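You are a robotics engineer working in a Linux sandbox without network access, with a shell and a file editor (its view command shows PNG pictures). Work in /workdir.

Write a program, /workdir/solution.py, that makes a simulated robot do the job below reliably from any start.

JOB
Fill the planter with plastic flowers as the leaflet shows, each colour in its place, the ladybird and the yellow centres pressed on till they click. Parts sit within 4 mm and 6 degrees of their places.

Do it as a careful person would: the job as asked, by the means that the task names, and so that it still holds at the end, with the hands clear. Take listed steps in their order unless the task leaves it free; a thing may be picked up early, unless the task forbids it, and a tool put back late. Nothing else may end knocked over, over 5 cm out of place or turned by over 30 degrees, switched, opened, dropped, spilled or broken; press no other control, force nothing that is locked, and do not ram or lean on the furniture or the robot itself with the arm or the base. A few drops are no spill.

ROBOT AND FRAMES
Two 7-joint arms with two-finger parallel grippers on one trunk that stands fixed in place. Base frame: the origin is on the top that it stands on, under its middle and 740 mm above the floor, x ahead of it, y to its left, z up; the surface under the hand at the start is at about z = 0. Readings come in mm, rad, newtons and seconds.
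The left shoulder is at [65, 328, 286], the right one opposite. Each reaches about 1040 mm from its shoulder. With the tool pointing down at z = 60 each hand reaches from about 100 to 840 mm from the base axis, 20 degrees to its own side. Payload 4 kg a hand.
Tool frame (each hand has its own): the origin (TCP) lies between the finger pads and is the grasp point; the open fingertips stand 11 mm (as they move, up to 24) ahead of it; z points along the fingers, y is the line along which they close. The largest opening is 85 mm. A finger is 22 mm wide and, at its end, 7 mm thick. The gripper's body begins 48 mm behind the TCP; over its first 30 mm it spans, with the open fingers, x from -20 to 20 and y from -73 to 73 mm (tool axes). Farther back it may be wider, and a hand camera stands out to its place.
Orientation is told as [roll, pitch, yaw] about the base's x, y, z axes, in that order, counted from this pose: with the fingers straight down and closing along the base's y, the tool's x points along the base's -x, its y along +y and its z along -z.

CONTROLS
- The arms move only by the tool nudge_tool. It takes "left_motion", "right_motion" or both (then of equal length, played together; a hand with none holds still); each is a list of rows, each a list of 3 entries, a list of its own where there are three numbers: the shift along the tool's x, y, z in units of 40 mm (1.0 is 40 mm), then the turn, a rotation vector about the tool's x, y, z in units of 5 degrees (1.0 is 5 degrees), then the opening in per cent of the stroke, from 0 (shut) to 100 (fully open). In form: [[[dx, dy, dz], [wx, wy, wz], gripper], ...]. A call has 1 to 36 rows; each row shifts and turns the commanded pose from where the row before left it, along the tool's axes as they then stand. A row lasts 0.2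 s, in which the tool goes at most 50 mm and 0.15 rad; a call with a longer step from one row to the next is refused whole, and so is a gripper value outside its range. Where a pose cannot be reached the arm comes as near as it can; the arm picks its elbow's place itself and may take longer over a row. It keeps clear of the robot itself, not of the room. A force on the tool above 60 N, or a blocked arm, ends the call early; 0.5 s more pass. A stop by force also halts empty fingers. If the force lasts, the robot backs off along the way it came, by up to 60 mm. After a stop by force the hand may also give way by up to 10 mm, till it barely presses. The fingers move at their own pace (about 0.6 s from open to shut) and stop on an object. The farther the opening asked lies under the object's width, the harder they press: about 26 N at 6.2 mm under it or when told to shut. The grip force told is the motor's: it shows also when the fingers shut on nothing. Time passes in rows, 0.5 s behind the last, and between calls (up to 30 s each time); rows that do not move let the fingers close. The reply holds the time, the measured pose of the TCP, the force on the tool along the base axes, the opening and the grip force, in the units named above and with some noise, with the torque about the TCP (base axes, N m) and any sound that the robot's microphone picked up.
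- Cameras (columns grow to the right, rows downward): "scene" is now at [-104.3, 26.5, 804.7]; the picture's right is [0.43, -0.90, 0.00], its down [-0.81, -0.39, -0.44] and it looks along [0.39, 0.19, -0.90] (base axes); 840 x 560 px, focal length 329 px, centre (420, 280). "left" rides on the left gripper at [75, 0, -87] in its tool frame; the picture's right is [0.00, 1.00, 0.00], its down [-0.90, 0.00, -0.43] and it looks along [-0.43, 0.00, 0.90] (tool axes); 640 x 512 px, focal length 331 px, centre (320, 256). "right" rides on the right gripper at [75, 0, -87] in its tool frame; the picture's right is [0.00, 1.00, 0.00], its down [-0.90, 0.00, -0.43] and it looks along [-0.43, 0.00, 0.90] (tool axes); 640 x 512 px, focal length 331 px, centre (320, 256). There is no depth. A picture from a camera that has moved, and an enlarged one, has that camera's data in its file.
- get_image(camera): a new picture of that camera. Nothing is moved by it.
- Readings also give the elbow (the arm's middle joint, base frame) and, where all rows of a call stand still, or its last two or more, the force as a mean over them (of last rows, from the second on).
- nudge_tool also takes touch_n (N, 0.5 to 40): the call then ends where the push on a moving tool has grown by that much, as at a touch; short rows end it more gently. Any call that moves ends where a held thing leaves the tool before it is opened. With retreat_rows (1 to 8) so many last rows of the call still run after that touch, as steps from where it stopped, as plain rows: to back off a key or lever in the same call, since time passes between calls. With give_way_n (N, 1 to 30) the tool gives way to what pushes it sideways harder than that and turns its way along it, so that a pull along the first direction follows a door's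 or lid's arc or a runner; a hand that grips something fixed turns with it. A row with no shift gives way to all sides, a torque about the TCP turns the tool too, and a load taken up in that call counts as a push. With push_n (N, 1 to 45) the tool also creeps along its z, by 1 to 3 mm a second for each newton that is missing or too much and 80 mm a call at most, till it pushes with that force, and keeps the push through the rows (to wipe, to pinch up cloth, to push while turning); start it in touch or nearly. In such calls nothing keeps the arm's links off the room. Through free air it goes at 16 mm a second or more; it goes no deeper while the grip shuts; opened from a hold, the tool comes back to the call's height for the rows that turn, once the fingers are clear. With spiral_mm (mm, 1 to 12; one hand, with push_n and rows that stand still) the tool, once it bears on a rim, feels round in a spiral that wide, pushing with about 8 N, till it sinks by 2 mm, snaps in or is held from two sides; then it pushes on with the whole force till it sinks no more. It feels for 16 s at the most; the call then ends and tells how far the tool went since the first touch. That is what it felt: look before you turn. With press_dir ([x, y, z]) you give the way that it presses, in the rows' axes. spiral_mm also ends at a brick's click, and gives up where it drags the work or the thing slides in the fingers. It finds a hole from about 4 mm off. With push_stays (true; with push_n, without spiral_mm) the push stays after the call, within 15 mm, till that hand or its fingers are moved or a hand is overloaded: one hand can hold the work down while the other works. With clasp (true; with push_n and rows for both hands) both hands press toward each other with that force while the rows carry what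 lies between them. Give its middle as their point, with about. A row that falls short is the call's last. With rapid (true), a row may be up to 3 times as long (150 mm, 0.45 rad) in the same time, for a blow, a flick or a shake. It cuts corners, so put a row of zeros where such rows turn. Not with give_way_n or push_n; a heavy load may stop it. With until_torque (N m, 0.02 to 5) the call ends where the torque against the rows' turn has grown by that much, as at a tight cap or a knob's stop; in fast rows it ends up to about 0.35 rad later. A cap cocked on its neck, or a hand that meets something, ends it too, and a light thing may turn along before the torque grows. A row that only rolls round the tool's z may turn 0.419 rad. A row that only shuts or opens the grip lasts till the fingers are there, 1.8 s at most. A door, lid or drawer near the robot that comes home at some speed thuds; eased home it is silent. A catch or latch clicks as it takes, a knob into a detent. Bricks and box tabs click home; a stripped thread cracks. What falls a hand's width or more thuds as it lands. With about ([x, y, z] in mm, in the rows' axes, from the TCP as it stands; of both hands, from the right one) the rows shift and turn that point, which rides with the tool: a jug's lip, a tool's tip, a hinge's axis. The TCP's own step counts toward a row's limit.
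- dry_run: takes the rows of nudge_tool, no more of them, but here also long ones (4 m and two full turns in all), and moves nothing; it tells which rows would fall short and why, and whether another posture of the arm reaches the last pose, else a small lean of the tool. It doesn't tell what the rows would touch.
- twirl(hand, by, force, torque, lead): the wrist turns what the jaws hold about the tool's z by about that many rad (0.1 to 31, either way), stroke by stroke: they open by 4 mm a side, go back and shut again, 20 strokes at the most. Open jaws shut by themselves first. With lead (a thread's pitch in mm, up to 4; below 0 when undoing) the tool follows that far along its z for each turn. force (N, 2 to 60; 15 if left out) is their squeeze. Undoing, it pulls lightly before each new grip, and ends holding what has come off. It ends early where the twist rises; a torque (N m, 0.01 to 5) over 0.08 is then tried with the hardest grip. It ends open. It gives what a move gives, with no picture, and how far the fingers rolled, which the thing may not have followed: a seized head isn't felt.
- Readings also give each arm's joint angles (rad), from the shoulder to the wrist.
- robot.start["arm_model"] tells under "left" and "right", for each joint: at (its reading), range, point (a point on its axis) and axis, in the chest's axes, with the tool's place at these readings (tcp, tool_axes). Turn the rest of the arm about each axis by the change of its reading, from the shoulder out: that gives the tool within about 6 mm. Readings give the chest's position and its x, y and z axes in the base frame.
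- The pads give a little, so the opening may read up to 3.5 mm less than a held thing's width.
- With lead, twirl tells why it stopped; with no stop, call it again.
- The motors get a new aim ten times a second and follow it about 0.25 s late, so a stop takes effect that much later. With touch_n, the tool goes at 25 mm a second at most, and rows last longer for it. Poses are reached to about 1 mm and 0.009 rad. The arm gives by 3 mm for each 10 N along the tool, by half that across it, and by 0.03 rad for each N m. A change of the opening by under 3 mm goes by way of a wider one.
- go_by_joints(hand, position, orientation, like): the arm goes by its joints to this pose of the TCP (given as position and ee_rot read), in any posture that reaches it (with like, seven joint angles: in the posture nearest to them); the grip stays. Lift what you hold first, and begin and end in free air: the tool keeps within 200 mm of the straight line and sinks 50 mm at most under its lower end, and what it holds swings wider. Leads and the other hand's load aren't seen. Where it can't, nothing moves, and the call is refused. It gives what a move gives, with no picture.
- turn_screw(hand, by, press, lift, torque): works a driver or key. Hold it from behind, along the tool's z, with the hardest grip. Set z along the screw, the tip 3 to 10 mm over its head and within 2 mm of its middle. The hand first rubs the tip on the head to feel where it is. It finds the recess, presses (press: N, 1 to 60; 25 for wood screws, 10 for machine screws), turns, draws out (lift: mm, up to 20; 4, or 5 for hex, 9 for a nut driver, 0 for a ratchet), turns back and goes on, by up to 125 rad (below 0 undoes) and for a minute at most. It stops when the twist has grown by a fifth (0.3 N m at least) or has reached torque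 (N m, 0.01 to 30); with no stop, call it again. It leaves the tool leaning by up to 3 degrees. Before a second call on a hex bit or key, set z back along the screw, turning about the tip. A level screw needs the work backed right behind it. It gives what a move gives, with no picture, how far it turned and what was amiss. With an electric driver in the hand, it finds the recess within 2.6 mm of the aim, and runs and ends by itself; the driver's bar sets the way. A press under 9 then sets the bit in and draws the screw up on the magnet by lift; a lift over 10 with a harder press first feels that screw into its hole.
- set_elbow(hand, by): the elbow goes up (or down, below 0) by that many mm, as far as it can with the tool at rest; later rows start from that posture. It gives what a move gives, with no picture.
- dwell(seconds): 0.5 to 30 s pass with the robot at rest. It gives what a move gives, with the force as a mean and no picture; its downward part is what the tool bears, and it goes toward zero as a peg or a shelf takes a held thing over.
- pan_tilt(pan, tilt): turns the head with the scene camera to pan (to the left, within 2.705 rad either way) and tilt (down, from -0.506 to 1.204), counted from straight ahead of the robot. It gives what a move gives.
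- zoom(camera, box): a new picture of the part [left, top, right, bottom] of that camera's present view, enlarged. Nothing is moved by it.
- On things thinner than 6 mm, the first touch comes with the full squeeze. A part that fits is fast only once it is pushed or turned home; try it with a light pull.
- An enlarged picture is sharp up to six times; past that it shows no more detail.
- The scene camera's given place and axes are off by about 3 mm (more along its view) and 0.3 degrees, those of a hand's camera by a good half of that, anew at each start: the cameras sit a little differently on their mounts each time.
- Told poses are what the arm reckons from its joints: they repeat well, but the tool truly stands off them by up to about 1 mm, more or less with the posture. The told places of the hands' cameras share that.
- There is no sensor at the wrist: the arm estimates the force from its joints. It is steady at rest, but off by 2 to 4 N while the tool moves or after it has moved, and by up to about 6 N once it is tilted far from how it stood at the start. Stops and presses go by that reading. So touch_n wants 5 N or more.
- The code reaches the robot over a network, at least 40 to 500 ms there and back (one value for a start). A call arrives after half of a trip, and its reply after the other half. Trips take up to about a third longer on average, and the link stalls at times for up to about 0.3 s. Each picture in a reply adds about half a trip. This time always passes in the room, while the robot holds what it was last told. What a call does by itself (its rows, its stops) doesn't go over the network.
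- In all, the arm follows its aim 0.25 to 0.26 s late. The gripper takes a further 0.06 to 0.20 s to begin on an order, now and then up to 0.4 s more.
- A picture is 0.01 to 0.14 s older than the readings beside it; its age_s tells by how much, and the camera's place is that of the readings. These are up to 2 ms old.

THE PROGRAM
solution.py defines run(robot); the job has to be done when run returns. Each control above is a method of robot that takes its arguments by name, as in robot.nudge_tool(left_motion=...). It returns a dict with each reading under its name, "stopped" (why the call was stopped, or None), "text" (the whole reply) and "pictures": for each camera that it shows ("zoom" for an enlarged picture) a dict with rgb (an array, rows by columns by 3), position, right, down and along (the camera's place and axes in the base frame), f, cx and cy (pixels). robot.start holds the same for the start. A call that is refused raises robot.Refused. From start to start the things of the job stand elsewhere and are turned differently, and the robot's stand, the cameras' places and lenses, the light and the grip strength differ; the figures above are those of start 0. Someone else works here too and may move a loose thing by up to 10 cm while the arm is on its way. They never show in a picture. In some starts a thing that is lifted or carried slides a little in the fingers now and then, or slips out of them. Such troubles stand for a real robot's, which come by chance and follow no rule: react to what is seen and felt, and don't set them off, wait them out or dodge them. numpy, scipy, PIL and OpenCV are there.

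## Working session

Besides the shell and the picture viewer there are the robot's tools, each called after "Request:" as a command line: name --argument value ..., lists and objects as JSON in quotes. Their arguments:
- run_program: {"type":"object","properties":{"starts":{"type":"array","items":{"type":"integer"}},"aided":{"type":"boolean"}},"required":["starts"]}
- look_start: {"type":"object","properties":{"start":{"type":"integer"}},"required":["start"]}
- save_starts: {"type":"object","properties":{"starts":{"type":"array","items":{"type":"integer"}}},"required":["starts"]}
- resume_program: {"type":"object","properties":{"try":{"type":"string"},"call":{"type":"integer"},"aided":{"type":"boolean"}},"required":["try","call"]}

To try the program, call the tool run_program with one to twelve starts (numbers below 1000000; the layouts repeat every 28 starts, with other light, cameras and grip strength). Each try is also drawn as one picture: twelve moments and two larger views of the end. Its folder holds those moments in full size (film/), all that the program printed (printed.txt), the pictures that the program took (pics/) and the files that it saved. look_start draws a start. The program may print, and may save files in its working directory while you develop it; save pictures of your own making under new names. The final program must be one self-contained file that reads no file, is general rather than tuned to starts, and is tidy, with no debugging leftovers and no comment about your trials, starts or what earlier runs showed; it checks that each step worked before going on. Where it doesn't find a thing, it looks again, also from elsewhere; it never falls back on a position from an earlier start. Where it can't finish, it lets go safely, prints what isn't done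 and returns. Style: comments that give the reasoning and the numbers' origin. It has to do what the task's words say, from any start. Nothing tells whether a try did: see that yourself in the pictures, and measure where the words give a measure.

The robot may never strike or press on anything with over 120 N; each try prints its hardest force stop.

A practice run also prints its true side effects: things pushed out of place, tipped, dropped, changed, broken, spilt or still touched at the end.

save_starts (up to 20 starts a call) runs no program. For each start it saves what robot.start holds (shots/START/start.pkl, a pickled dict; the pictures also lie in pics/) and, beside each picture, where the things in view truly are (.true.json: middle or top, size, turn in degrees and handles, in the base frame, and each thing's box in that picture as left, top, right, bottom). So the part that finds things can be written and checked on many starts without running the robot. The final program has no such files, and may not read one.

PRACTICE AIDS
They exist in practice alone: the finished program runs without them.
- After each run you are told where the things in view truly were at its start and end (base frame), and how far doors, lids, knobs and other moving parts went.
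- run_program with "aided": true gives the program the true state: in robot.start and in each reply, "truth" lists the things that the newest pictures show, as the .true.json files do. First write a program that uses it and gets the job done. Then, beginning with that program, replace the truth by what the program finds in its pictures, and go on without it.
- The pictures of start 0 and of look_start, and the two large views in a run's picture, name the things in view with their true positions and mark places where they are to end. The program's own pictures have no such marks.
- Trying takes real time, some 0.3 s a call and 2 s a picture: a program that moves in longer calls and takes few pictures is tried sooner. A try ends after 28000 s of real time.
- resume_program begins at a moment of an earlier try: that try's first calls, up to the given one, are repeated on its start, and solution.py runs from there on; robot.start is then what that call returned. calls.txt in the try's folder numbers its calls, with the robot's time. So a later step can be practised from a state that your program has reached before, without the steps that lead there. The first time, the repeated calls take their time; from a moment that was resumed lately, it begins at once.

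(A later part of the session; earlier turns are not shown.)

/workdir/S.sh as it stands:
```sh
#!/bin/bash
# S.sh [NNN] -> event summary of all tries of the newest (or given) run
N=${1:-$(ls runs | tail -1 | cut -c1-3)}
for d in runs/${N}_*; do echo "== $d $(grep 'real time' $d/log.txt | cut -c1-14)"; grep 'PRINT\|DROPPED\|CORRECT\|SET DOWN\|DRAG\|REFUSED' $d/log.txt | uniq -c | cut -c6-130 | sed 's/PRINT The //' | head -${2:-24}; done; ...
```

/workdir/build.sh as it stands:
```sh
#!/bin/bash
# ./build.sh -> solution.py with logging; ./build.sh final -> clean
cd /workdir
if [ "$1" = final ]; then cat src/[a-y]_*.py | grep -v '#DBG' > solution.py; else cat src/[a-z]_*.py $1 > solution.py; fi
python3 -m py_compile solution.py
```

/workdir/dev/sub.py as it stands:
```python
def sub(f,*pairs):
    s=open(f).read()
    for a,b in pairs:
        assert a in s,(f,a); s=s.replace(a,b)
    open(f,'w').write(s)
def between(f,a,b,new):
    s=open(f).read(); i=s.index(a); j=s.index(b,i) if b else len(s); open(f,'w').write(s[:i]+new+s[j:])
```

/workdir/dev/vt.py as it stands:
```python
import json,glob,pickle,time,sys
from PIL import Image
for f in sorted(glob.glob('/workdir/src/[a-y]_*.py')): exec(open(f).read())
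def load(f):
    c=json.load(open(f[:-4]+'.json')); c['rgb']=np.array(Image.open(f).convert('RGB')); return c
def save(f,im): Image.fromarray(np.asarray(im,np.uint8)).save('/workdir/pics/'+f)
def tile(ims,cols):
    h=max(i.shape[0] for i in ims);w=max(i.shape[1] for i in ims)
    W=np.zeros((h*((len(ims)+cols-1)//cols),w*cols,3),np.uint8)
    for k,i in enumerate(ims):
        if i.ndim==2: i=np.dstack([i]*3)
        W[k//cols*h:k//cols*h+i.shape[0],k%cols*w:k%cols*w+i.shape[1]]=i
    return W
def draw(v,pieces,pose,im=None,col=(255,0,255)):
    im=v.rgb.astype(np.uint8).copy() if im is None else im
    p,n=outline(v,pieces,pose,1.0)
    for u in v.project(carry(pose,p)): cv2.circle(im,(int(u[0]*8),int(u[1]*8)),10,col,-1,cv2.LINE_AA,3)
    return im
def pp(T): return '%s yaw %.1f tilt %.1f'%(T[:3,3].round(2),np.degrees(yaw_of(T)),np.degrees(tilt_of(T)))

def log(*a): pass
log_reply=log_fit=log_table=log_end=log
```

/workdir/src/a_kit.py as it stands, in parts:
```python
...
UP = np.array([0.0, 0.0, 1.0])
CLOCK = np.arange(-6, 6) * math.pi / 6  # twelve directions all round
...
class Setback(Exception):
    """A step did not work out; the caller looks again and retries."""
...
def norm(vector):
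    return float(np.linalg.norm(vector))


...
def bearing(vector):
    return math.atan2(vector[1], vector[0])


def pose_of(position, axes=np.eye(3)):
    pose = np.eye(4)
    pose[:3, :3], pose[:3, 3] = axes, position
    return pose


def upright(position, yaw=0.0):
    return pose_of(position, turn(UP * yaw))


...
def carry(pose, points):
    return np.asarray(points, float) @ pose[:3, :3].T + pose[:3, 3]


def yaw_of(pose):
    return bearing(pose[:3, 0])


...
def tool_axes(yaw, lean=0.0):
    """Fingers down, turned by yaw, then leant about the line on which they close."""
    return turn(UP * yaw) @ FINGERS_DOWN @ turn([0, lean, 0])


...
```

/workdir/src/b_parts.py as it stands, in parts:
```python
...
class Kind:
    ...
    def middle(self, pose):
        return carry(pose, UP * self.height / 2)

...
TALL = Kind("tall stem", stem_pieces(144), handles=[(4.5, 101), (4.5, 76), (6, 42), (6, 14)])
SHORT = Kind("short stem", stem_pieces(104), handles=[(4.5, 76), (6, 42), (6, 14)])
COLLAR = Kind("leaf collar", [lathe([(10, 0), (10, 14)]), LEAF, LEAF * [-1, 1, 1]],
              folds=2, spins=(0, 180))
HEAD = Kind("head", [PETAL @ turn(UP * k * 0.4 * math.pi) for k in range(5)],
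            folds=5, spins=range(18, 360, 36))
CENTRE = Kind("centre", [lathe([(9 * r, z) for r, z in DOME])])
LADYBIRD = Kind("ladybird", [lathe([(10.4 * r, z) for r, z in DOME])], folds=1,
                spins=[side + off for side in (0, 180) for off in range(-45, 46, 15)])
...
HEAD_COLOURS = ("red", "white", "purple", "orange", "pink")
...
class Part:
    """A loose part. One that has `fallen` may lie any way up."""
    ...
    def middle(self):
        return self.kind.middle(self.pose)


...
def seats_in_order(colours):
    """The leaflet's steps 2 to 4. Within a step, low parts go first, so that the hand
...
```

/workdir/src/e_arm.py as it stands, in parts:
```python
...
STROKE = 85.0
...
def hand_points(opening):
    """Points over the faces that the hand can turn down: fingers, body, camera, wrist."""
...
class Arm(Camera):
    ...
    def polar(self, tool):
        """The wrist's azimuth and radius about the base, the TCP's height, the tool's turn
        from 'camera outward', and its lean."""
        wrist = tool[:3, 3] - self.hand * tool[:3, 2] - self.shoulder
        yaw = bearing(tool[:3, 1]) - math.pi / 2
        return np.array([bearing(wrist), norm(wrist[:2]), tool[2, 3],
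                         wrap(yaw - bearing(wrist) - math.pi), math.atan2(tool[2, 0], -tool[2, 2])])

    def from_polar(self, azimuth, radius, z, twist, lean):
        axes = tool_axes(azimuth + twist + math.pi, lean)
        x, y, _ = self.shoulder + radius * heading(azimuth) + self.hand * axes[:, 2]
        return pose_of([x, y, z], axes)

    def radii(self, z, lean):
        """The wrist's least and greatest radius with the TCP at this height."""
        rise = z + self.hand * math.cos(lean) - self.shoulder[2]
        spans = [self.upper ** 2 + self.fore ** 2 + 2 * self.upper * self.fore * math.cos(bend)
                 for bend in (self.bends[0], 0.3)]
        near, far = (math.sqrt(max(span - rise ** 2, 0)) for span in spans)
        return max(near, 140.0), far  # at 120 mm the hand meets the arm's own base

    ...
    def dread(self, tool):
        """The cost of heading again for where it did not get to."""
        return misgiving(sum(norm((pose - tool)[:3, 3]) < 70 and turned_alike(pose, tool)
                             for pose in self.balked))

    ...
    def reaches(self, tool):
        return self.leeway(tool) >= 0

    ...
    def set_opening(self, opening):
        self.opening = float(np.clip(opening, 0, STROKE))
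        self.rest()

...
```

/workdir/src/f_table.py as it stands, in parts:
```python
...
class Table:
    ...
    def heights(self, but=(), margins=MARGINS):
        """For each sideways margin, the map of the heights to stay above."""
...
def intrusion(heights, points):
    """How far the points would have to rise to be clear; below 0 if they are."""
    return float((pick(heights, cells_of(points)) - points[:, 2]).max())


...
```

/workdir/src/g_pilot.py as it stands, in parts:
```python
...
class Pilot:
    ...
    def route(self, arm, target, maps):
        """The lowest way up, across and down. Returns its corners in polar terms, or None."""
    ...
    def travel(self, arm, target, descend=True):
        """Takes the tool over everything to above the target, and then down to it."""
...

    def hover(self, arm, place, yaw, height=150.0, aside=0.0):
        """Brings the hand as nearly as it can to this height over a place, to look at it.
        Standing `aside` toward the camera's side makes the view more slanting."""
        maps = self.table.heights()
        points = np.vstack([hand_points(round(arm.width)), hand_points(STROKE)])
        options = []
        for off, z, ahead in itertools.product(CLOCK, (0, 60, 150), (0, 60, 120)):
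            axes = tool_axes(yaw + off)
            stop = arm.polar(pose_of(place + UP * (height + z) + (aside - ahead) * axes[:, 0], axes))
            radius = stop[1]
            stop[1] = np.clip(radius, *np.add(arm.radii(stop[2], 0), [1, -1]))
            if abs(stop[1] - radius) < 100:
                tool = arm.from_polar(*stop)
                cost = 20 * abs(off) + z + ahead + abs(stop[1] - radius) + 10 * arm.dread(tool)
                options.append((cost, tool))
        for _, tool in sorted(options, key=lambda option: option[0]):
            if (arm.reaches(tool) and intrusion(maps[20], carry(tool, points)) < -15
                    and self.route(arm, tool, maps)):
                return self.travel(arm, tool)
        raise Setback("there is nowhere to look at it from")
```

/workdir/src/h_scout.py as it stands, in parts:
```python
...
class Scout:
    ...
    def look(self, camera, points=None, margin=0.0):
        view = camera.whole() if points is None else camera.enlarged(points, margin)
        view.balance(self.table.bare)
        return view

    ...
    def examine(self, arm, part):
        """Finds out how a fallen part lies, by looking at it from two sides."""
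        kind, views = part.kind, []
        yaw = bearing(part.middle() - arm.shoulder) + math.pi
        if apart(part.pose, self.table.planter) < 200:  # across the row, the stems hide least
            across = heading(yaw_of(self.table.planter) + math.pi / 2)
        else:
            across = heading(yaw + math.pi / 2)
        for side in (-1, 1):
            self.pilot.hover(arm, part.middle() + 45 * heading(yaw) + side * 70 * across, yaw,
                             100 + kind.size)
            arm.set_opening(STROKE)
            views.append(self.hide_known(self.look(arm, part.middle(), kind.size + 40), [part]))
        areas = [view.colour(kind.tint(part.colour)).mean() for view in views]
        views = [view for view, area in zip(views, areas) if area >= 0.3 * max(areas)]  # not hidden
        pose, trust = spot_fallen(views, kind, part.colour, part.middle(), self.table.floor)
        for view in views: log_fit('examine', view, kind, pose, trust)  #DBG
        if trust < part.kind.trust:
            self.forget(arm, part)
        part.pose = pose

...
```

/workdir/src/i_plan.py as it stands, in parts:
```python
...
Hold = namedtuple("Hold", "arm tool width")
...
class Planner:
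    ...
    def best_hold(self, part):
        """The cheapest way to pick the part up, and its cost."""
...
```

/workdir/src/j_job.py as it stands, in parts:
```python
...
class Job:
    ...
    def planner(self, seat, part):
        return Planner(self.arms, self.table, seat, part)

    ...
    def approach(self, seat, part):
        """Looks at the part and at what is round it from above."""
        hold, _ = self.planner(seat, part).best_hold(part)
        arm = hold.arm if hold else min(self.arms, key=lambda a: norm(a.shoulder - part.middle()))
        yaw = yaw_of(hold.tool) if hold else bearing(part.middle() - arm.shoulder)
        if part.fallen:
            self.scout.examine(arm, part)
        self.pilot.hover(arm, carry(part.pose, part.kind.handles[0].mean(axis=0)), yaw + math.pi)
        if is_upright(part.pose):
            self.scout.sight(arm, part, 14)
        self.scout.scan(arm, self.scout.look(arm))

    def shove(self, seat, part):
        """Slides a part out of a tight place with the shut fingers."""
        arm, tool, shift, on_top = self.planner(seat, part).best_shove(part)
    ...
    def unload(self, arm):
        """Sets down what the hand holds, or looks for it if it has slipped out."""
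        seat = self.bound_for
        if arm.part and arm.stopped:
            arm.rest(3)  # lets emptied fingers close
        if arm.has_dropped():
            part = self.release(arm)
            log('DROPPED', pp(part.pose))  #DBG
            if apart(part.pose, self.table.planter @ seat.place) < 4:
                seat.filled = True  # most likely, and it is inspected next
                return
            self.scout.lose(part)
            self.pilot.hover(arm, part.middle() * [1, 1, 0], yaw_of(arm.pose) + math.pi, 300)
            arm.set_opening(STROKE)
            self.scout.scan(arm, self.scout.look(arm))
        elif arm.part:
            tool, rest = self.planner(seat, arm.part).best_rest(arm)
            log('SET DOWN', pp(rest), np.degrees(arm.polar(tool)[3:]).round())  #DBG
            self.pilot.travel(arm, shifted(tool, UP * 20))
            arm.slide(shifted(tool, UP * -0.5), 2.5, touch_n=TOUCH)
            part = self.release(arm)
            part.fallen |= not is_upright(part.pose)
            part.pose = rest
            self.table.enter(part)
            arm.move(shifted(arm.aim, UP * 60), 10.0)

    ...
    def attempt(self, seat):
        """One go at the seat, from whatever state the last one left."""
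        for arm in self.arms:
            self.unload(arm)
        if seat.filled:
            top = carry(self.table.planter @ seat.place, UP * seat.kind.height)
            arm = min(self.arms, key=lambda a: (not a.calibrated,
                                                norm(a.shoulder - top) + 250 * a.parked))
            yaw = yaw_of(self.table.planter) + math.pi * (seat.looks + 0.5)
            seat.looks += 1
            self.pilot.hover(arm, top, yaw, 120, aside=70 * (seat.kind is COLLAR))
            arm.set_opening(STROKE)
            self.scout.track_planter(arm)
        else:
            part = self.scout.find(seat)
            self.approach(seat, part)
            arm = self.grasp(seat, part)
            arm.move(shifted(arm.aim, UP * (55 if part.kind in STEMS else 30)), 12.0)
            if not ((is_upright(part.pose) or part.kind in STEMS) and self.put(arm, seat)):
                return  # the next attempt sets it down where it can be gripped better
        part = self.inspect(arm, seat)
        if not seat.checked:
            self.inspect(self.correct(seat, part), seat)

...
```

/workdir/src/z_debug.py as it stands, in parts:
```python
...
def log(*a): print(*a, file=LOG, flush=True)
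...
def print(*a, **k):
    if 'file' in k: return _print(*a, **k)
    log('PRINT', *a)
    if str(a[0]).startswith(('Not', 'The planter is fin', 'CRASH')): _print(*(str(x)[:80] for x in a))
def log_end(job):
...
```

```bash
cd /workdir && sed -n '/=====/,/SET DOWN/p' runs/030_start32/log.txt | cut -c1-130 | head -42; sed -n '/DRAG left/,/nowhere/p' runs/030_start25/log.txt | cut -c1-140 | tail -12; cat >> src/z_debug.py <<'E'
JOB = []
_init = Job.__init__
def _job_init(self, robot): _init(self, robot); JOB.append(self)
Job.__init__ = _job_init
def dump():
    job = JOB[0]; t = job.table; P = lambda p: p and (p.kind.name, p.colour, p.pose, p.fallen)
    d = dict(table={k: getattr(t, k) for k in ('planter', 'rack', 'leaflet', 'edge', 'bare')}, ceiling=t.ceiling.astype(np.uint16), parts=[P(p) for p in t.parts], seats=[(s.filled, s.home, s.checked, s.attempts) for s in t.seats],
             arms={a.name: ({k: getattr(a, k) for k in ('pose', 'aim', 'width', 'elbow', 'neighbour', 'balked', 'calibrated', 'parked', 'grip', 'mount')}, P(a.part)) for a in job.arms},
             start={k: v for k, v in job.scout.robot.start.items() if k != 'truth'})
    import gzip; DUMPS.append(0); pickle.dump(d, gzip.open('state_%02d.pkl.gz' % len(DUMPS), 'wb', 1)); return len(DUMPS)
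DUMPS = []
E
python3 - <<'E'
exec(open('/workdir/dev/sub.py').read())
sub('/workdir/src/z_debug.py',("    log('PRINT', *a)\n","    log('PRINT', *a, '[%d]' % dump() if len(DUMPS) < 40 else '')\n"))
E
cat >> dev/vt.py <<'E'
def state(run,n):
    import gzip
    d=pickle.load(gzip.open('/workdir/runs/%s/state_%02d.pkl.gz'%(run,n)))
    class R: start=d['start']; Refused=KeyError
    job=Job(R); t=job.table; t.__dict__.update(d['table']); t.ceiling=d['ceiling'].astype(np.float32)
    K={k.name:k for k in (TALL,SHORT,COLLAR,HEAD,CENTRE,LADYBIRD)}; P=lambda p: p and Part(K[p[0]],*p[1:])
    t.parts=[P(p) for p in d['parts']]; t.seats=seats_in_order(HEAD_COLOURS)
    for s,v in zip(t.seats,d['seats']): s.filled,s.home,s.checked,s.attempts=v
    for a in job.arms: a.__dict__.update(d['arms'][a.name][0]); a.part=P(d['arms'][a.name][1])
    return job
np.set_printoptions(suppress=True,precision=2,linewidth=180)
E
```

```text
===== yellow centre of flower 2
  . l 147.8 approach>hover>travel>follow>swing [191.6, 767.4, 419.5] [-0.004, -0.002, -2.017] F [1.7, -0.4, 0.1] w 85.1 0.0 q3 0.0
  . l 151.1 approach>hover>travel>follow>swing [493.6, 491.5, 419.6] [-0.002, -0.002, -3.096] F [1.6, 0.1, -1.5] w 85.1 0.0 q3 0.0
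  . l 154.3 approach>hover>travel>follow>swing [456.8, 78.3, 419.1] [-0.005, -0.002, 2.118] F [2.6, 0.8, -0.4] w 85.1 0.0 q3 -0.02
  . l 157.6 approach>hover>travel>follow>swing [98.6, -144.9, 419.1] [-0.002, -0.007, 1.047] F [1.8, 1.4, -0.1] w 85.1 0.0 q3 -0.0
  . l 160.2 hover>travel>move [99.4, -145.3, 159.1] [-0.002, -0.005, 1.049] F [0.0, -1.9, 0.8] w 85.1 0.0 q3 -0.002  
#38 sight centre [  44.2  -248.03    0.1 ] yaw 0.0 tilt 0.0 share 1.00
choose left [-142.  -20.] cost 8.3
  . l 163.3 grasp>set_opening>rest [99.1, -145.0, 158.9] [-0.002, -0.002, 1.047] F [-0.2, -0.1, -0.5] w 27.7 0.1 q3 -0.003  
  . l 169.7 grasp>travel>follow>swing [43.4, -190.0, 158.2] [0.002, 0.0, -0.936] F [1.6, -1.6, 0.7] w 27.7 0.0 q3 -0.075  
SWING REFUSED
  . l 171.4 travel>follow>move [41.8, -234.8, 158.9] [-0.002, -0.286, -1.028] F [0.0, -0.7, 0.1] w 27.7 0.0 q3 0.005  
  . l 172.6 travel>follow>move [42.1, -234.6, 158.9] [-0.002, -0.286, -1.028] F [0.2, -0.8, 0.2] w 27.7 0.1 q3 0.005  
  . l 174.6 follow>move>check_arrival [38.2, -214.4, 178.7] [-0.002, -0.286, -1.028] F [1.1, -0.8, 0.9] w 27.7 0.0 q3 0.026  
PRINT yellow centre of flower 2 the left arm did not arrive (it fell short)
===== yellow centre of flower 2
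  . l 177.1 approach>hover>travel>follow>swing [39.4, -179.7, 178.5] [0.0, -0.005, -0.927] F [1.9, 0.0, -0.5] w 27.7 0.0 q3 -0.066
  . l 187.0 approach>hover>travel>follow>swing [-15.5, -143.9, 178.4] [0.002, 0.001, 2.098] F [2.5, 0.4, -0.3] w 27.7 0.0 q3 -0.01
  . l 187.9 hover>travel>move [-15.7, -143.8, 159.3] [0.002, 0.0, 2.098] F [4.0, 0.8, 0.0] w 27.7 0.0 q3 -0.016  
#39 sight centre [  44.06 -247.8     0.15] yaw 0.0 tilt 0.0 share 1.00
choose left [145. -20.] cost 12.3
  . l 190.3 grasp>set_opening>rest [-15.7, -143.9, 158.9] [0.002, 0.001, 2.098] F [3.8, 1.0, -0.4] w 27.7 0.0 q3 -0.016  
  . l 196.5 grasp>travel>follow>swing [63.8, -190.0, 158.7] [0.0, 0.0, -2.209] F [1.7, -0.9, -2.4] w 27.7 0.1 q3 0.026  
  . l 198.6 grasp>travel>follow>swing [65.2, -212.4, 159.5] [0.004, -0.347, -2.093] F [1.1, -0.2, 0.2] w 27.7 0.0 q3 -0.005  
  . l 200.2 grasp>travel>move [45.4, -244.8, 57.1] [0.004, -0.347, -2.095] F [2.3, 0.6, 1.4] w 27.7 0.0 q3 -0.047  
#40 sight centre [  43.92 -247.96    0.05] yaw 0.0 tilt 0.0 share 1.00
  . l 201.7 grasp>move [45.9, -244.3, 57.3] [0.004, -0.347, -2.093] F [2.6, 0.4, 1.3] w 27.7 0.1 q3 -0.049  
  . l 203.6 grasp [46.1, -244.8, 28.8] [0.004, -0.347, -2.093] F [2.9, 0.1, -0.6] w 27.7 0.1 q3 -0.073  
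  . l 204.9 grasp>set_opening>rest [46.1, -244.8, 29.1] [0.004, -0.347, -2.093] F [2.7, 0.5, 0.4] w 18.2 40.7 q3 -0.073  
grip [ 6.28  0.   28.62] 18.2
#41 hold centre [  44.71 -248.57   -0.19] yaw -0.1 tilt 0.7 share 1.00
  . l 206.8 move [45.7, -244.9, 58.6] [0.004, -0.347, -2.093] F [1.4, -0.9, -0.4] w 18.2 41.1 q3 -0.04  
SET DOWN [ 212.02 -187.99    0.03] yaw -120.2 tilt 0.2 [ 11. -20.]
===== yellow centre of flower 2
  . l 229.9 travel>follow>move [214.3, -192.2, 160.0] [0.002, -0.349, 2.094] F [2.9, -0.7, -2.0] w 27.7 0.0 q3 -0.014  
  . l 232.4 approach>hover>travel>follow>swing [213.5, -192.2, 159.5] [-0.002, -0.005, 2.058] F [2.1, -0.7, -0.2] w 27.7 0.1 q3 -0
  . l 234.2 approach>hover>travel>follow>swing [83.5, -152.3, 159.4] [0.002, 0.002, 2.096] F [2.6, -0.7, -0.4] w 27.7 0.1 q3 -0.02
  . l 235.1 hover>travel>move [83.8, -152.4, 159.3] [0.002, 0.0, 2.096] F [2.0, -0.7, -0.3] w 27.7 0.1 q3 -0.021  
#42 sight centre [ 148.54 -255.22    0.03] yaw 0.0 tilt 0.0 share 1.00
PRINT before [ 148.54 -255.22    0.03] yaw 0.0 tilt 0.0
DRAG left [125.  -5.] [ 38.89 -38.89   0.  ] False
  . l 242.2 shove>set_opening>rest [83.8, -152.4, 159.3] [0.002, 0.0, 2.096] F [1.2, -0.2, -1.1] w 0.0 33.0 q3 -0.021  
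  . l 246.1 shove>travel>move [152.1, -413.7, 53.6] [-0.002, 0.693, 0.784] F [1.6, -0.9, 0.9] w 0.0 30.4 q3 -0.007  
  . l 250.1 shove [152.3, -412.8, 28.8] [-0.002, 0.693, 0.785] F [1.3, -0.8, -0.9] w 0.0 30.7 q3 -0.024  
  . l 252.3 shove [173.5, -434.3, 29.6] [-0.003, 0.693, 0.784] F [0.7, -2.5, 2.0] w 0.0 30.4 q3 0.003  
  . l 253.7 shove>move [173.2, -434.8, 69.4] [-0.002, 0.693, 0.784] F [1.3, -1.1, -0.5] w 0.0 30.6 q3 0.031  
  . l 255.4 travel>follow>move [172.6, -434.0, 114.7] [0.0, 0.691, 0.785] F [0.7, -2.5, -1.1] w 0.0 30.4 q3 0.038  
  . l 257.6 examine>hover>travel>follow>swing [234.9, -383.2, 115.8] [0.0, 0.349, 0.775] F [1.5, -0.7, -1.0] w 0.0 30.6 q3 0.03  
  . l 259.5 examine>hover>travel>follow>swing [307.1, -324.4, 115.4] [0.004, 0.002, 0.759] F [-0.8, -0.1, -0.8] w 0.0 30.4 q3 0.021  
  . l 263.4 examine>hover>travel>follow>swing [231.6, -348.5, 116.0] [0.004, 0.0, 1.728] F [1.5, 0.0, -0.8] w 0.0 30.4 q3 0.023  
  . l 264.6 examine>hover>travel>follow>swing [234.9, -361.1, 116.2] [0.004, 0.0, 1.728] F [0.7, -0.6, 0.8] w 0.0 30.6 q3 0.024  
  . l 265.4 hover>travel>move [234.4, -361.0, 115.4] [0.004, 0.0, 1.728] F [0.6, -0.3, 0.1] w 0.0 30.4 q3 0.024  
  . l 266.8 approach>examine>set_opening>rest [234.4, -361.0, 115.7] [0.004, 0.0, 1.728] F [0.5, -0.3, 0.1] w 85.1 0.1 q3 0.024  
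PRINT yellow centre of flower 2 there is nowhere to look at it from
```

```bash
cd /workdir && python3 - <<'E'
exec(open('/workdir/dev/sub.py').read())
between('src/g_pilot.py','    def hover(self, arm',None,'''    def hover(self, arm, place, yaw, height=150.0, aside=0.0):
        """Brings the hand as nearly as it can to this height over a place, and opens it to look.
        Standing `aside` toward the camera's side makes the view more slanting."""
        maps = self.table.heights()
        points = np.vstack([hand_points(round(arm.width)), hand_points(STROKE)])
        options = []
        for off, z, x in itertools.product(CLOCK, (0, 60, 150), (0, -60, -120, 70, 125)):
            axes = tool_axes(yaw + off)
            stop = arm.polar(pose_of(place + UP * (height + z) + (aside + x) * axes[:, 0], axes))
            radius = stop[1]
            stop[1] = np.clip(radius, *np.add(arm.radii(stop[2], 0), [1, -1]))
            if abs(stop[1] - radius) < 100:
                tool = arm.from_polar(*stop)
                cost = 20 * abs(off) + z + abs(x) + abs(stop[1] - radius) + 10 * arm.dread(tool)
                options.append((cost, tool))
        for _, tool in sorted(options, key=lambda option: option[0]):
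            if (arm.reaches(tool) and intrusion(maps[20], carry(tool, points)) < -15
                    and self.route(arm, tool, maps)):
                self.travel(arm, tool)
                return arm.set_opening(STROKE)
        raise Setback("there is nowhere to look at it from")


''')
sub('src/h_scout.py',('''                             100 + kind.size)
            arm.set_opening(STROKE)
''','''                             100 + kind.size)
'''))
sub('src/j_job.py',('''+ math.pi, 300)
            arm.set_opening(STROKE)
''','''+ math.pi, 300)
'''),('''(seat.kind is COLLAR))
            arm.set_opening(STROKE)
''','''(seat.kind is COLLAR))
'''),
('''        hold, _ = self.planner(seat, part).best_hold(part)
        arm = hold.arm if hold else min(self.arms, key=lambda a: norm(a.shoulder - part.middle()))
        yaw = yaw_of(hold.tool) if hold else bearing(part.middle() - arm.shoulder)
        if part.fallen:
            self.scout.examine(arm, part)
        self.pilot.hover(arm, carry(part.pose, part.kind.handles[0].mean(axis=0)), yaw + math.pi)
''','''        hold, _ = self.planner(seat, part).best_hold(part)
        if hold is None:
            arm = min(self.arms, key=lambda a: norm(a.shoulder - part.middle())
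                      + 300 * sum(other.arm is a for other in part.failed))
            hold = Hold(arm, upright(part.middle(), bearing(part.middle() - arm.shoulder)), STROKE)
        arm, yaw = hold.arm, yaw_of(hold.tool) + math.pi
        part.failed.append(hold)  # until it has worked
        if part.fallen:
            self.scout.examine(arm, part)
        self.pilot.hover(arm, carry(part.pose, part.kind.handles[0].mean(axis=0)), yaw)
        part.failed.pop()
'''))
E
./build.sh
```

```text
(no output)
```

Request:
run_program --starts '[27,25,13,6,7,12]' --aided true

```text
start 27: the program ran to its end; ended at 1365 s after 937 calls; force stops 0; side effects: none; picture: runs/031_start27/film.png
truly, at the start (base frame, mm): marbled planter middle [203.0, 93.0, 24.0], turned -1.0 degrees; tall stem middle [443.0, -92.0, 78.0], turned -88.0 degrees; flower head middle [167.0, 257.0, 6.0], turned -119.0 degrees; leaf collar middle [183.0, 336.0, 7.0], turned 142.0 degrees; short stem middle [447.0, -184.0, 58.0], turned -88.0 degrees; flower head middle [541.0, 515.0, 6.0], turned -92.0 degrees; tall stem middle [445.0, -138.0, 78.0], turned -88.0 degrees; short stem middle [441.0, -46.0, 58.0], turned -88.0 degrees; flower head middle [252.0, 438.0, 6.0], turned 20.0 degrees; tall stem middle [449.0, -230.0, 78.0], turned -88.0 degrees; flower head middle [448.0, 30.0, 6.0], turned -57.0 degrees; leaf collar middle [405.0, 463.0, 7.0], turned 32.0 degrees; flower centre middle [241.0, 195.0, 7.0], turned 67.0 degrees; flower centre middle [113.0, 16.0, 7.0], turned -60.0 degrees; flower centre middle [152.0, -63.0, 7.0], turned 86.0 degrees; flower centre middle [271.0, 272.0, 7.0], turned 24.0 degrees
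truly, at the end (base frame, mm): marbled planter middle [203.0, 93.0, 24.0], turned -1.0 degrees; tall stem middle [83.0, 105.0, 84.0], turned -88.0 degrees; flower head middle [85.0, 105.0, 143.0], turned -1.0 degrees; leaf collar middle [83.0, 105.0, 77.0], turned -1.0 degrees; short stem middle [263.0, 102.0, 64.0], turned -77.0 degrees; flower head middle [141.0, 105.0, 103.0], turned 143.0 degrees; tall stem middle [203.0, 103.0, 84.0], turned -29.0 degrees; flower head middle [204.0, 105.0, 143.0], turned 71.0 degrees; leaf collar middle [324.0, 101.0, 77.0], turned -1.0 degrees; short stem middle [143.0, 104.0, 64.0], turned -88.0 degrees; flower head middle [265.0, 102.0, 103.0], turned -1.0 degrees; tall stem middle [324.0, 101.0, 84.0], turned -44.0 degrees; flower head middle [322.0, 100.0, 143.0], turned -146.0 degrees; leaf collar middle [204.0, 103.0, 77.0], turned 0.0 degrees; flower centre middle [143.0, 104.0, 116.0], turned 35.0 degrees; flower centre middle [263.0, 102.0, 116.0], turned -30.0 degrees
The planter is finished.

start 25: the program ran to its end; ended at 1165 s after 800 calls; force stops 0; side effects: none; picture: runs/031_start25/film.png
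truly, at the start (base frame, mm): marbled planter middle [197.0, -104.0, 24.0], turned 95.0 degrees; tall stem middle [419.0, -308.0, 78.0], turned -100.0 degrees; flower head middle [428.0, 175.0, 6.0], turned -15.0 degrees; leaf collar middle [253.0, 154.0, 7.0], turned 13.0 degrees; short stem middle [402.0, -399.0, 58.0], turned -100.0 degrees; flower head middle [297.0, 12.0, 6.0], turned 164.0 degrees; tall stem middle [411.0, -354.0, 78.0], turned -100.0 degrees; flower head middle [335.0, 118.0, 6.0], turned 151.0 degrees; leaf collar middle [498.0, 409.0, 7.0], turned 33.0 degrees; short stem middle [427.0, -263.0, 58.0], turned -100.0 degrees; flower head middle [431.0, 299.0, 6.0], turned -130.0 degrees; tall stem middle [394.0, -444.0, 78.0], turned -100.0 degrees; flower head middle [156.0, 209.0, 6.0], turned 115.0 degrees; leaf collar middle [446.0, -5.0, 7.0], turned -109.0 degrees; flower centre middle [76.0, -230.0, 7.0], turned -101.0 degrees; flower centre middle [652.0, -448.0, 7.0], turned -104.0 degrees
truly, at the end (base frame, mm): marbled planter middle [198.0, -104.0, 24.0], turned 95.0 degrees; tall stem middle [199.0, -225.0, 84.0], turned -155.0 degrees; flower head middle [201.0, -226.0, 143.0], turned -49.0 degrees; leaf collar middle [199.0, -225.0, 77.0], turned -85.0 degrees; short stem middle [182.0, -46.0, 64.0], turned -5.0 degrees; flower head middle [193.0, -163.0, 103.0], turned 95.0 degrees; tall stem middle [188.0, -105.0, 84.0], turned -50.0 degrees; flower head middle [187.0, -108.0, 143.0], turned -122.0 degrees; leaf collar middle [177.0, 15.0, 77.0], turned -85.0 degrees; short stem middle [193.0, -165.0, 64.0], turned -5.0 degrees; flower head middle [182.0, -44.0, 103.0], turned 95.0 degrees; tall stem middle [177.0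, 14.0, 84.0], turned -19.0 degrees; flower head middle [176.0, 16.0, 143.0], turned 95.0 degrees; leaf collar middle [188.0, -105.0, 77.0], turned -85.0 degrees; flower centre middle [182.0, -46.0, 116.0], turned -170.0 degrees; flower centre middle [177.0, 14.0, 156.0], turned -8.0 degrees
The planter is finished.

start 13: the program ran to its end; ended at 1418 s after 794 calls; force stops 0; side effects: none; picture: runs/031_start13/film.png
truly, at the start (base frame, mm): marbled planter middle [235.0, -68.0, 24.0], turned -14.0 degrees; tall stem middle [548.0, -336.0, 78.0], turned -94.0 degrees; flower head middle [416.0, 165.0, 6.0], turned -155.0 degrees; leaf collar middle [571.0, 404.0, 7.0], turned 118.0 degrees; short stem middle [542.0, -427.0, 58.0], turned -94.0 degrees; flower head middle [205.0, 138.0, 6.0], turned -156.0 degrees; tall stem middle [545.0, -382.0, 78.0], turned -94.0 degrees; flower head middle [189.0, 370.0, 6.0], turned -91.0 degrees; leaf collar middle [531.0, 254.0, 7.0], turned -150.0 degrees; short stem middle [551.0, -290.0, 58.0], turned -94.0 degrees; flower head middle [411.0, 338.0, 6.0], turned -122.0 degrees; tall stem middle [539.0, -473.0, 78.0], turned -94.0 degrees; flower head middle [285.0, 122.0, 6.0], turned 74.0 degrees; leaf collar middle [80.0, 164.0, 7.0], turned -29.0 degrees; flower centre middle [339.0, 44.0, 7.0], turned 169.0 degrees; flower centre middle [224.0, -401.0, 7.0], turned 124.0 degrees
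truly, at the end (base frame, mm): marbled planter middle [235.0, -69.0, 24.0], turned -14.0 degrees; tall stem middle [121.0, -30.0, 84.0], turned 20.0 degrees; flower head middle [122.0, -28.0, 143.0], turned 57.0 degrees; leaf collar middle [354.0, -89.0, 77.0], turned -14.0 degrees; short stem middle [296.0, -74.0, 64.0], turned -108.0 degrees; flower head middle [177.0, -46.0, 103.0], turned -158.0 degrees; tall stem middle [238.0, -59.0, 84.0], turned 13.0 degrees; flower head middle [240.0, -59.0, 143.0], turned -14.0 degrees; leaf collar middle [237.0, -59.0, 77.0], turned 166.0 degrees; short stem middle [179.0, -44.0, 64.0], turned 66.0 degrees; flower head middle [294.0, -75.0, 103.0], turned -158.0 degrees; tall stem middle [354.0, -88.0, 84.0], turned -33.0 degrees; flower head middle [354.0, -87.0, 143.0], turned 58.0 degrees; leaf collar middle [121.0, -30.0, 77.0], turned -14.0 degrees; flower centre middle [179.0, -44.0, 116.0], turned -161.0 degrees; flower centre middle [121.0, -30.0, 156.0], turned 124.0 degrees
The planter is finished.

start 6: the program ran to its end; ended at 3583 s after 2028 calls; force stops 0; side effects: fl centre on the floor; picture: runs/031_start6/film.png
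truly, at the start (base frame, mm): marbled planter middle [274.0, 17.0, 24.0], turned -8.0 degrees; tall stem middle [537.0, -241.0, 78.0], turned -94.0 degrees; flower head middle [433.0, 472.0, 6.0], turned 57.0 degrees; leaf collar middle [380.0, 246.0, 7.0], turned 51.0 degrees; short stem middle [532.0, -333.0, 58.0], turned -94.0 degrees; flower head middle [174.0, 422.0, 6.0], turned -139.0 degrees; tall stem middle [534.0, -287.0, 78.0], turned -94.0 degrees; flower head middle [263.0, 359.0, 6.0], turned -84.0 degrees; leaf collar middle [300.0, 178.0, 7.0], turned -112.0 degrees; short stem middle [540.0, -195.0, 58.0], turned -94.0 degrees; flower head middle [218.0, 141.0, 6.0], turned -116.0 degrees; tall stem middle [529.0, -379.0, 78.0], turned -94.0 degrees; flower head middle [483.0, 378.0, 6.0], turned 136.0 degrees; leaf collar middle [588.0, 430.0, 7.0], turned 38.0 degrees; flower centre middle [466.0, -98.0, 7.0], turned 50.0 degrees; flower centre middle [378.0, -211.0, 7.0], turned -54.0 degrees
truly, at the end (base frame, mm): marbled planter middle [274.0, 16.0, 24.0], turned -8.0 degrees; tall stem middle [156.0, 42.0, 84.0], turned 64.0 degrees; flower head middle [157.0, 44.0, 143.0], turned 64.0 degrees; leaf collar middle [275.0, 26.0, 77.0], turned -7.0 degrees; short stem middle [334.0, 18.0, 64.0], turned -86.0 degrees; flower head middle [216.0, 37.0, 103.0], turned 65.0 degrees; tall stem middle [275.0, 26.0, 84.0], turned -24.0 degrees; flower head middle [273.0, 25.0, 143.0], turned -151.0 degrees; leaf collar middle [156.0, 42.0, 77.0], turned -8.0 degrees; short stem middle [215.0, 34.0, 64.0], turned 109.0 degrees; flower head middle [333.0, 17.0, 103.0], turned -152.0 degrees; tall stem middle [394.0, 10.0, 84.0], turned -40.0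 degrees; flower head middle [394.0, 12.0, 143.0], turned 64.0 degrees; leaf collar middle [393.0, 10.0, 77.0], turned 172.0 degrees; flower centre middle [275.0, 26.0, 156.0], turned -76.0 degrees; flower centre middle [156.0, 42.0, 156.0], turned -28.0 degrees
Not done: yellow centre of flower 5

start 7: the program ran to its end; ended at 746 s after 456 calls; force stops 0; side effects: none; picture: runs/031_start7/film.png
truly, at the start (base frame, mm): marbled planter middle [246.0, 31.0, 24.0], turned 171.0 degrees; tall stem middle [440.0, -215.0, 78.0], turned -94.0 degrees; flower head middle [221.0, 178.0, 6.0], turned 167.0 degrees; leaf collar middle [333.0, 145.0, 7.0], turned 84.0 degrees; short stem middle [435.0, -306.0, 58.0], turned -94.0 degrees; flower head middle [311.0, -163.0, 6.0], turned 78.0 degrees; tall stem middle [438.0, -261.0, 78.0], turned -94.0 degrees; flower head middle [222.0, 288.0, 6.0], turned -23.0 degrees; leaf collar middle [565.0, 173.0, 7.0], turned 13.0 degrees; short stem middle [443.0, -169.0, 58.0], turned -94.0 degrees; flower head middle [427.0, 349.0, 6.0], turned -1.0 degrees; tall stem middle [432.0, -352.0, 78.0], turned -94.0 degrees; flower head middle [197.0, 384.0, 6.0], turned 46.0 degrees; leaf collar middle [453.0, 199.0, 7.0], turned -169.0 degrees; flower centre middle [273.0, -82.0, 7.0], turned 122.0 degrees; flower centre middle [542.0, -399.0, 7.0], turned 100.0 degrees
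truly, at the end (base frame, mm): marbled planter middle [246.0, 31.0, 24.0], turned 171.0 degrees; tall stem middle [364.0, 2.0, 84.0], turned -103.0 degrees; flower head middle [221.0, 178.0, 6.0], turned 167.0 degrees; leaf collar middle [363.0, 2.0, 77.0], turned -9.0 degrees; short stem middle [186.0, 31.0, 64.0], turned -88.0 degrees; flower head middle [311.0, -163.0, 6.0], turned 78.0 degrees; tall stem middle [245.0, 21.0, 84.0], turned 25.0 degrees; flower head middle [222.0, 288.0, 6.0], turned -23.0 degrees; leaf collar middle [565.0, 173.0, 7.0], turned 13.0 degrees; short stem middle [304.0, 11.0, 64.0], turned -73.0 degrees; flower head middle [427.0, 349.0, 6.0], turned -1.0 degrees; tall stem middle [126.0, 40.0, 84.0], turned -28.0 degrees; flower head middle [197.0, 384.0, 6.0], turned 46.0 degrees; leaf collar middle [245.0, 21.0, 77.0], turned 171.0 degrees; flower centre middle [273.0, -82.0, 7.0], turned 122.0 degrees; flower centre middle [542.0, -399.0, 7.0], turned 100.0 degrees
Not done: teal leaf collar of flower 5, white head of flower 2, yellow centre of flower 2,

start 12: the program ran to its end; ended at 1278 s after 901 calls; force stops 0; side effects: none; picture: runs/031_start12/film.png
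truly, at the start (base frame, mm): marbled planter middle [300.0, 60.0, 24.0], turned -90.0 degrees; tall stem middle [435.0, -231.0, 78.0], turned -87.0 degrees; flower head middle [613.0, 373.0, 6.0], turned 127.0 degrees; leaf collar middle [447.0, 343.0, 7.0], turned 40.0 degrees; short stem middle [439.0, -323.0, 58.0], turned -87.0 degrees; flower head middle [171.0, 338.0, 6.0], turned 21.0 degrees; tall stem middle [437.0, -277.0, 78.0], turned -87.0 degrees; flower head middle [204.0, 145.0, 6.0], turned -106.0 degrees; leaf collar middle [340.0, 529.0, 7.0], turned 144.0 degrees; short stem middle [433.0, -185.0, 58.0], turned -87.0 degrees; flower head middle [407.0, 223.0, 6.0], turned -175.0 degrees; tall stem middle [441.0, -369.0, 78.0], turned -87.0 degrees; flower head middle [348.0, 337.0, 6.0], turned 21.0 degrees; leaf collar middle [441.0, 63.0, 7.0], turned -79.0 degrees; flower centre middle [324.0, -356.0, 7.0], turned 172.0 degrees; flower centre middle [231.0, -236.0, 7.0], turned 15.0 degrees
truly, at the end (base frame, mm): marbled planter middle [300.0, 60.0, 24.0], turned -90.0 degrees; tall stem middle [310.0, 180.0, 84.0], turned 3.0 degrees; flower head middle [309.0, 182.0, 143.0], turned 126.0 degrees; leaf collar middle [310.0, 61.0, 77.0], turned -90.0 degrees; short stem middle [310.0, 1.0, 64.0], turned 19.0 degrees; flower head middle [308.0, 122.0, 103.0], turned 126.0 degrees; tall stem middle [310.0, 61.0, 84.0], turned -34.0 degrees; flower head middle [311.0, 62.0, 143.0], turned 54.0 degrees; leaf collar middle [310.0, -59.0, 77.0], turned 90.0 degrees; short stem middle [310.0, 121.0, 64.0], turned -161.0 degrees; flower head middle [310.0, -2.0, 103.0], turned -91.0 degrees; tall stem middle [310.0, -59.0, 84.0], turned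 -26.0 degrees; flower head middle [312.0, -59.0, 143.0], turned -18.0 degrees; leaf collar middle [310.0, 180.0, 77.0], turned -91.0 degrees; flower centre middle [310.0, -59.0, 156.0], turned -113.0 degrees; flower centre middle [310.0, 180.0, 156.0], turned 46.0 degrees
The planter is finished.
```

```bash
cd /workdir && ./S.sh "" 30
```

```text
== runs/031_start12 real time 1106
 1 teal leaf collar of flower 3: it would not go in. [1]
 1 SET DOWN [420.02  51.99   0.03] yaw 59.8 tilt 0.0 [16. 14.]
 1 CORRECT teal leaf collar of flower 5
 1 white head of flower 2: the right arm did not arrive (stopped in row 2 (right hand): the held thing left the too
 1 DROPPED [169.24 336.28  31.67] yaw 20.4 tilt 0.1
 1 planter is finished. [3]
== runs/031_start13 real time 1085
 1 teal leaf collar of flower 5: it is no longer where it was seen. [1]
 1 planter is finished. [2]
== runs/031_start25 real time 974.
 1 planter is finished. [1]
== runs/031_start27 real time 1180
 1 teal leaf collar of flower 5: it is no longer where it was seen. [1]
 1 purple head of flower 3: the left arm did not arrive (stopped (left hand): the held thing left the tool; the com
 1 DROPPED [249.98 168.6  182.34] yaw 0.8 tilt 0.4
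 1 purple head of flower 3: it would not go in. [3]
 1 SET DOWN [195.88 212.     0.48] yaw -5.9 tilt 1.0 [14. -1.]
 1 planter is finished. [4]
== runs/031_start6 real time 3100
 1 teal leaf collar of flower 5: the left arm did not arrive (stopped (left hand): the held thing left the tool; th
 1 DROPPED [588.09 430.87 317.46] yaw 37.9 tilt 0.0
 1 white head of flower 2: there is nowhere to look at it from. [2]
 1 white head of flower 2: there is nowhere to look at it from. [3]
 1 white head of flower 2: there is nowhere to look at it from. [4]
 1 white head of flower 2: the planter has been moved. [5]
 1 SET DOWN [196.   243.99   0.04] yaw -19.4 tilt 0.0 [ 18. -26.]
 1 orange head of flower 4: there is nowhere to look at it from. [6]
 1 orange head of flower 4: there is nowhere to look at it from. [7]
 1 red head of flower 1: the left arm did not arrive (stopped in row 3 (left hand): the held thing left the tool; t
 1 DROPPED [431.72 470.85  29.37] yaw -15.9 tilt 0.1
 1 red head of flower 1: there is nowhere to look at it from. [9]
 1 red head of flower 1: there is nowhere to look at it from. [10]
 1 SET DOWN [420.01 269.8   24.32] yaw -179.9 tilt 90.0 [131.  52.]
 1 SET DOWN [307.99 132.01   0.05] yaw -84.3 tilt 0.1 [ 63. -38.]
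 1 yellow centre of flower 1: the left arm did not arrive (stopped (left hand): the held thing left the tool; the c
 1 DROPPED [295.72 -33.34 197.07] yaw 25.7 tilt 0.4
 1 yellow centre of flower 1: there is nowhere to look at it from. [12]
 1 SET DOWN [ 173.5 -172.     9. ] yaw 90.0 tilt 90.0 [-84. -30.]
 1 SET DOWN [ 244. -108.    0.] yaw 120.1 tilt 0.0 [  6. -23.]
 1 yellow centre of flower 1: the left arm did not arrive (stopped (left hand): the held thing left the tool; the c
 1 DROPPED [ 172.27 -170.94  189.68] yaw -179.7 tilt 90.0
 1 yellow centre of flower 1: there is nowhere to look at it from. [14]
 1 yellow centre of flower 1: there is nowhere to look at it from. [15]
 1 purple head of flower 3: there is nowhere to look at it from. [16]
 1 purple head of flower 3: there is no clear way. [17]
 1 yellow centre of flower 3: there is nowhere to look at it from. [18]
 1 yellow centre of flower 5: it is no longer where it was seen. [19]
 1 yellow centre of flower 5: it is nowhere to be seen. [20]
 1 yellow centre of flower 5: it is no longer where it was seen. [21]
== runs/031_start7 real time 637.
 1 teal leaf collar of flower 5: it lies where the fingers cannot get at it. [1]
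 1 teal leaf collar of flower 5: it lies where the fingers cannot get at it. [2]
 1 teal leaf collar of flower 5: it lies where the fingers cannot get at it. [3]
 1 teal leaf collar of flower 5: it lies where the fingers cannot get at it. [4]
 1 teal leaf collar of flower 5: it lies where the fingers cannot get at it. [5]
 1 teal leaf collar of flower 5: it lies where the fingers cannot get at it. [6]
 1 teal leaf collar of flower 5: it lies where the fingers cannot get at it. [7]
 1 teal leaf collar of flower 5: it lies where the fingers cannot get at it. [8]
 1 teal leaf collar of flower 5: it lies where the fingers cannot get at it. [9]
 1 teal leaf collar of flower 5: it lies where the fingers cannot get at it. [10]
 1 teal leaf collar of flower 5: it lies where the fingers cannot get at it. [11]
 1 teal leaf collar of flower 5: it lies where the fingers cannot get at it. [12]
 1 teal leaf collar of flower 5: it lies where the fingers cannot get at it. [13]
 1 teal leaf collar of flower 5: it lies where the fingers cannot get at it. [14]
 1 teal leaf collar of flower 5: it lies where the fingers cannot get at it. [15]
 1 teal leaf collar of flower 5: it lies where the fingers cannot get at it. [16]
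 1 teal leaf collar of flower 5: it lies where the fingers cannot get at it. [17]
 1 teal leaf collar of flower 5: it lies where the fingers cannot get at it. [18]
 1 teal leaf collar of flower 5: it lies where the fingers cannot get at it. [19]
 1 teal leaf collar of flower 5: it lies where the fingers cannot get at it. [20]
 1 teal leaf collar of flower 5: it lies where the fingers cannot get at it. [21]
 1 teal leaf collar of flower 5: it lies where the fingers cannot get at it. [22]
 1 teal leaf collar of flower 5: it lies where the fingers cannot get at it. [23]
 1 teal leaf collar of flower 5: it lies where the fingers cannot get at it. [24]
 1 PRINT Not done: teal leaf collar of flower 5, white head of flower 2, yellow centre of flower 2, orange head of flower 4, 
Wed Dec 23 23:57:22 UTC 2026
```

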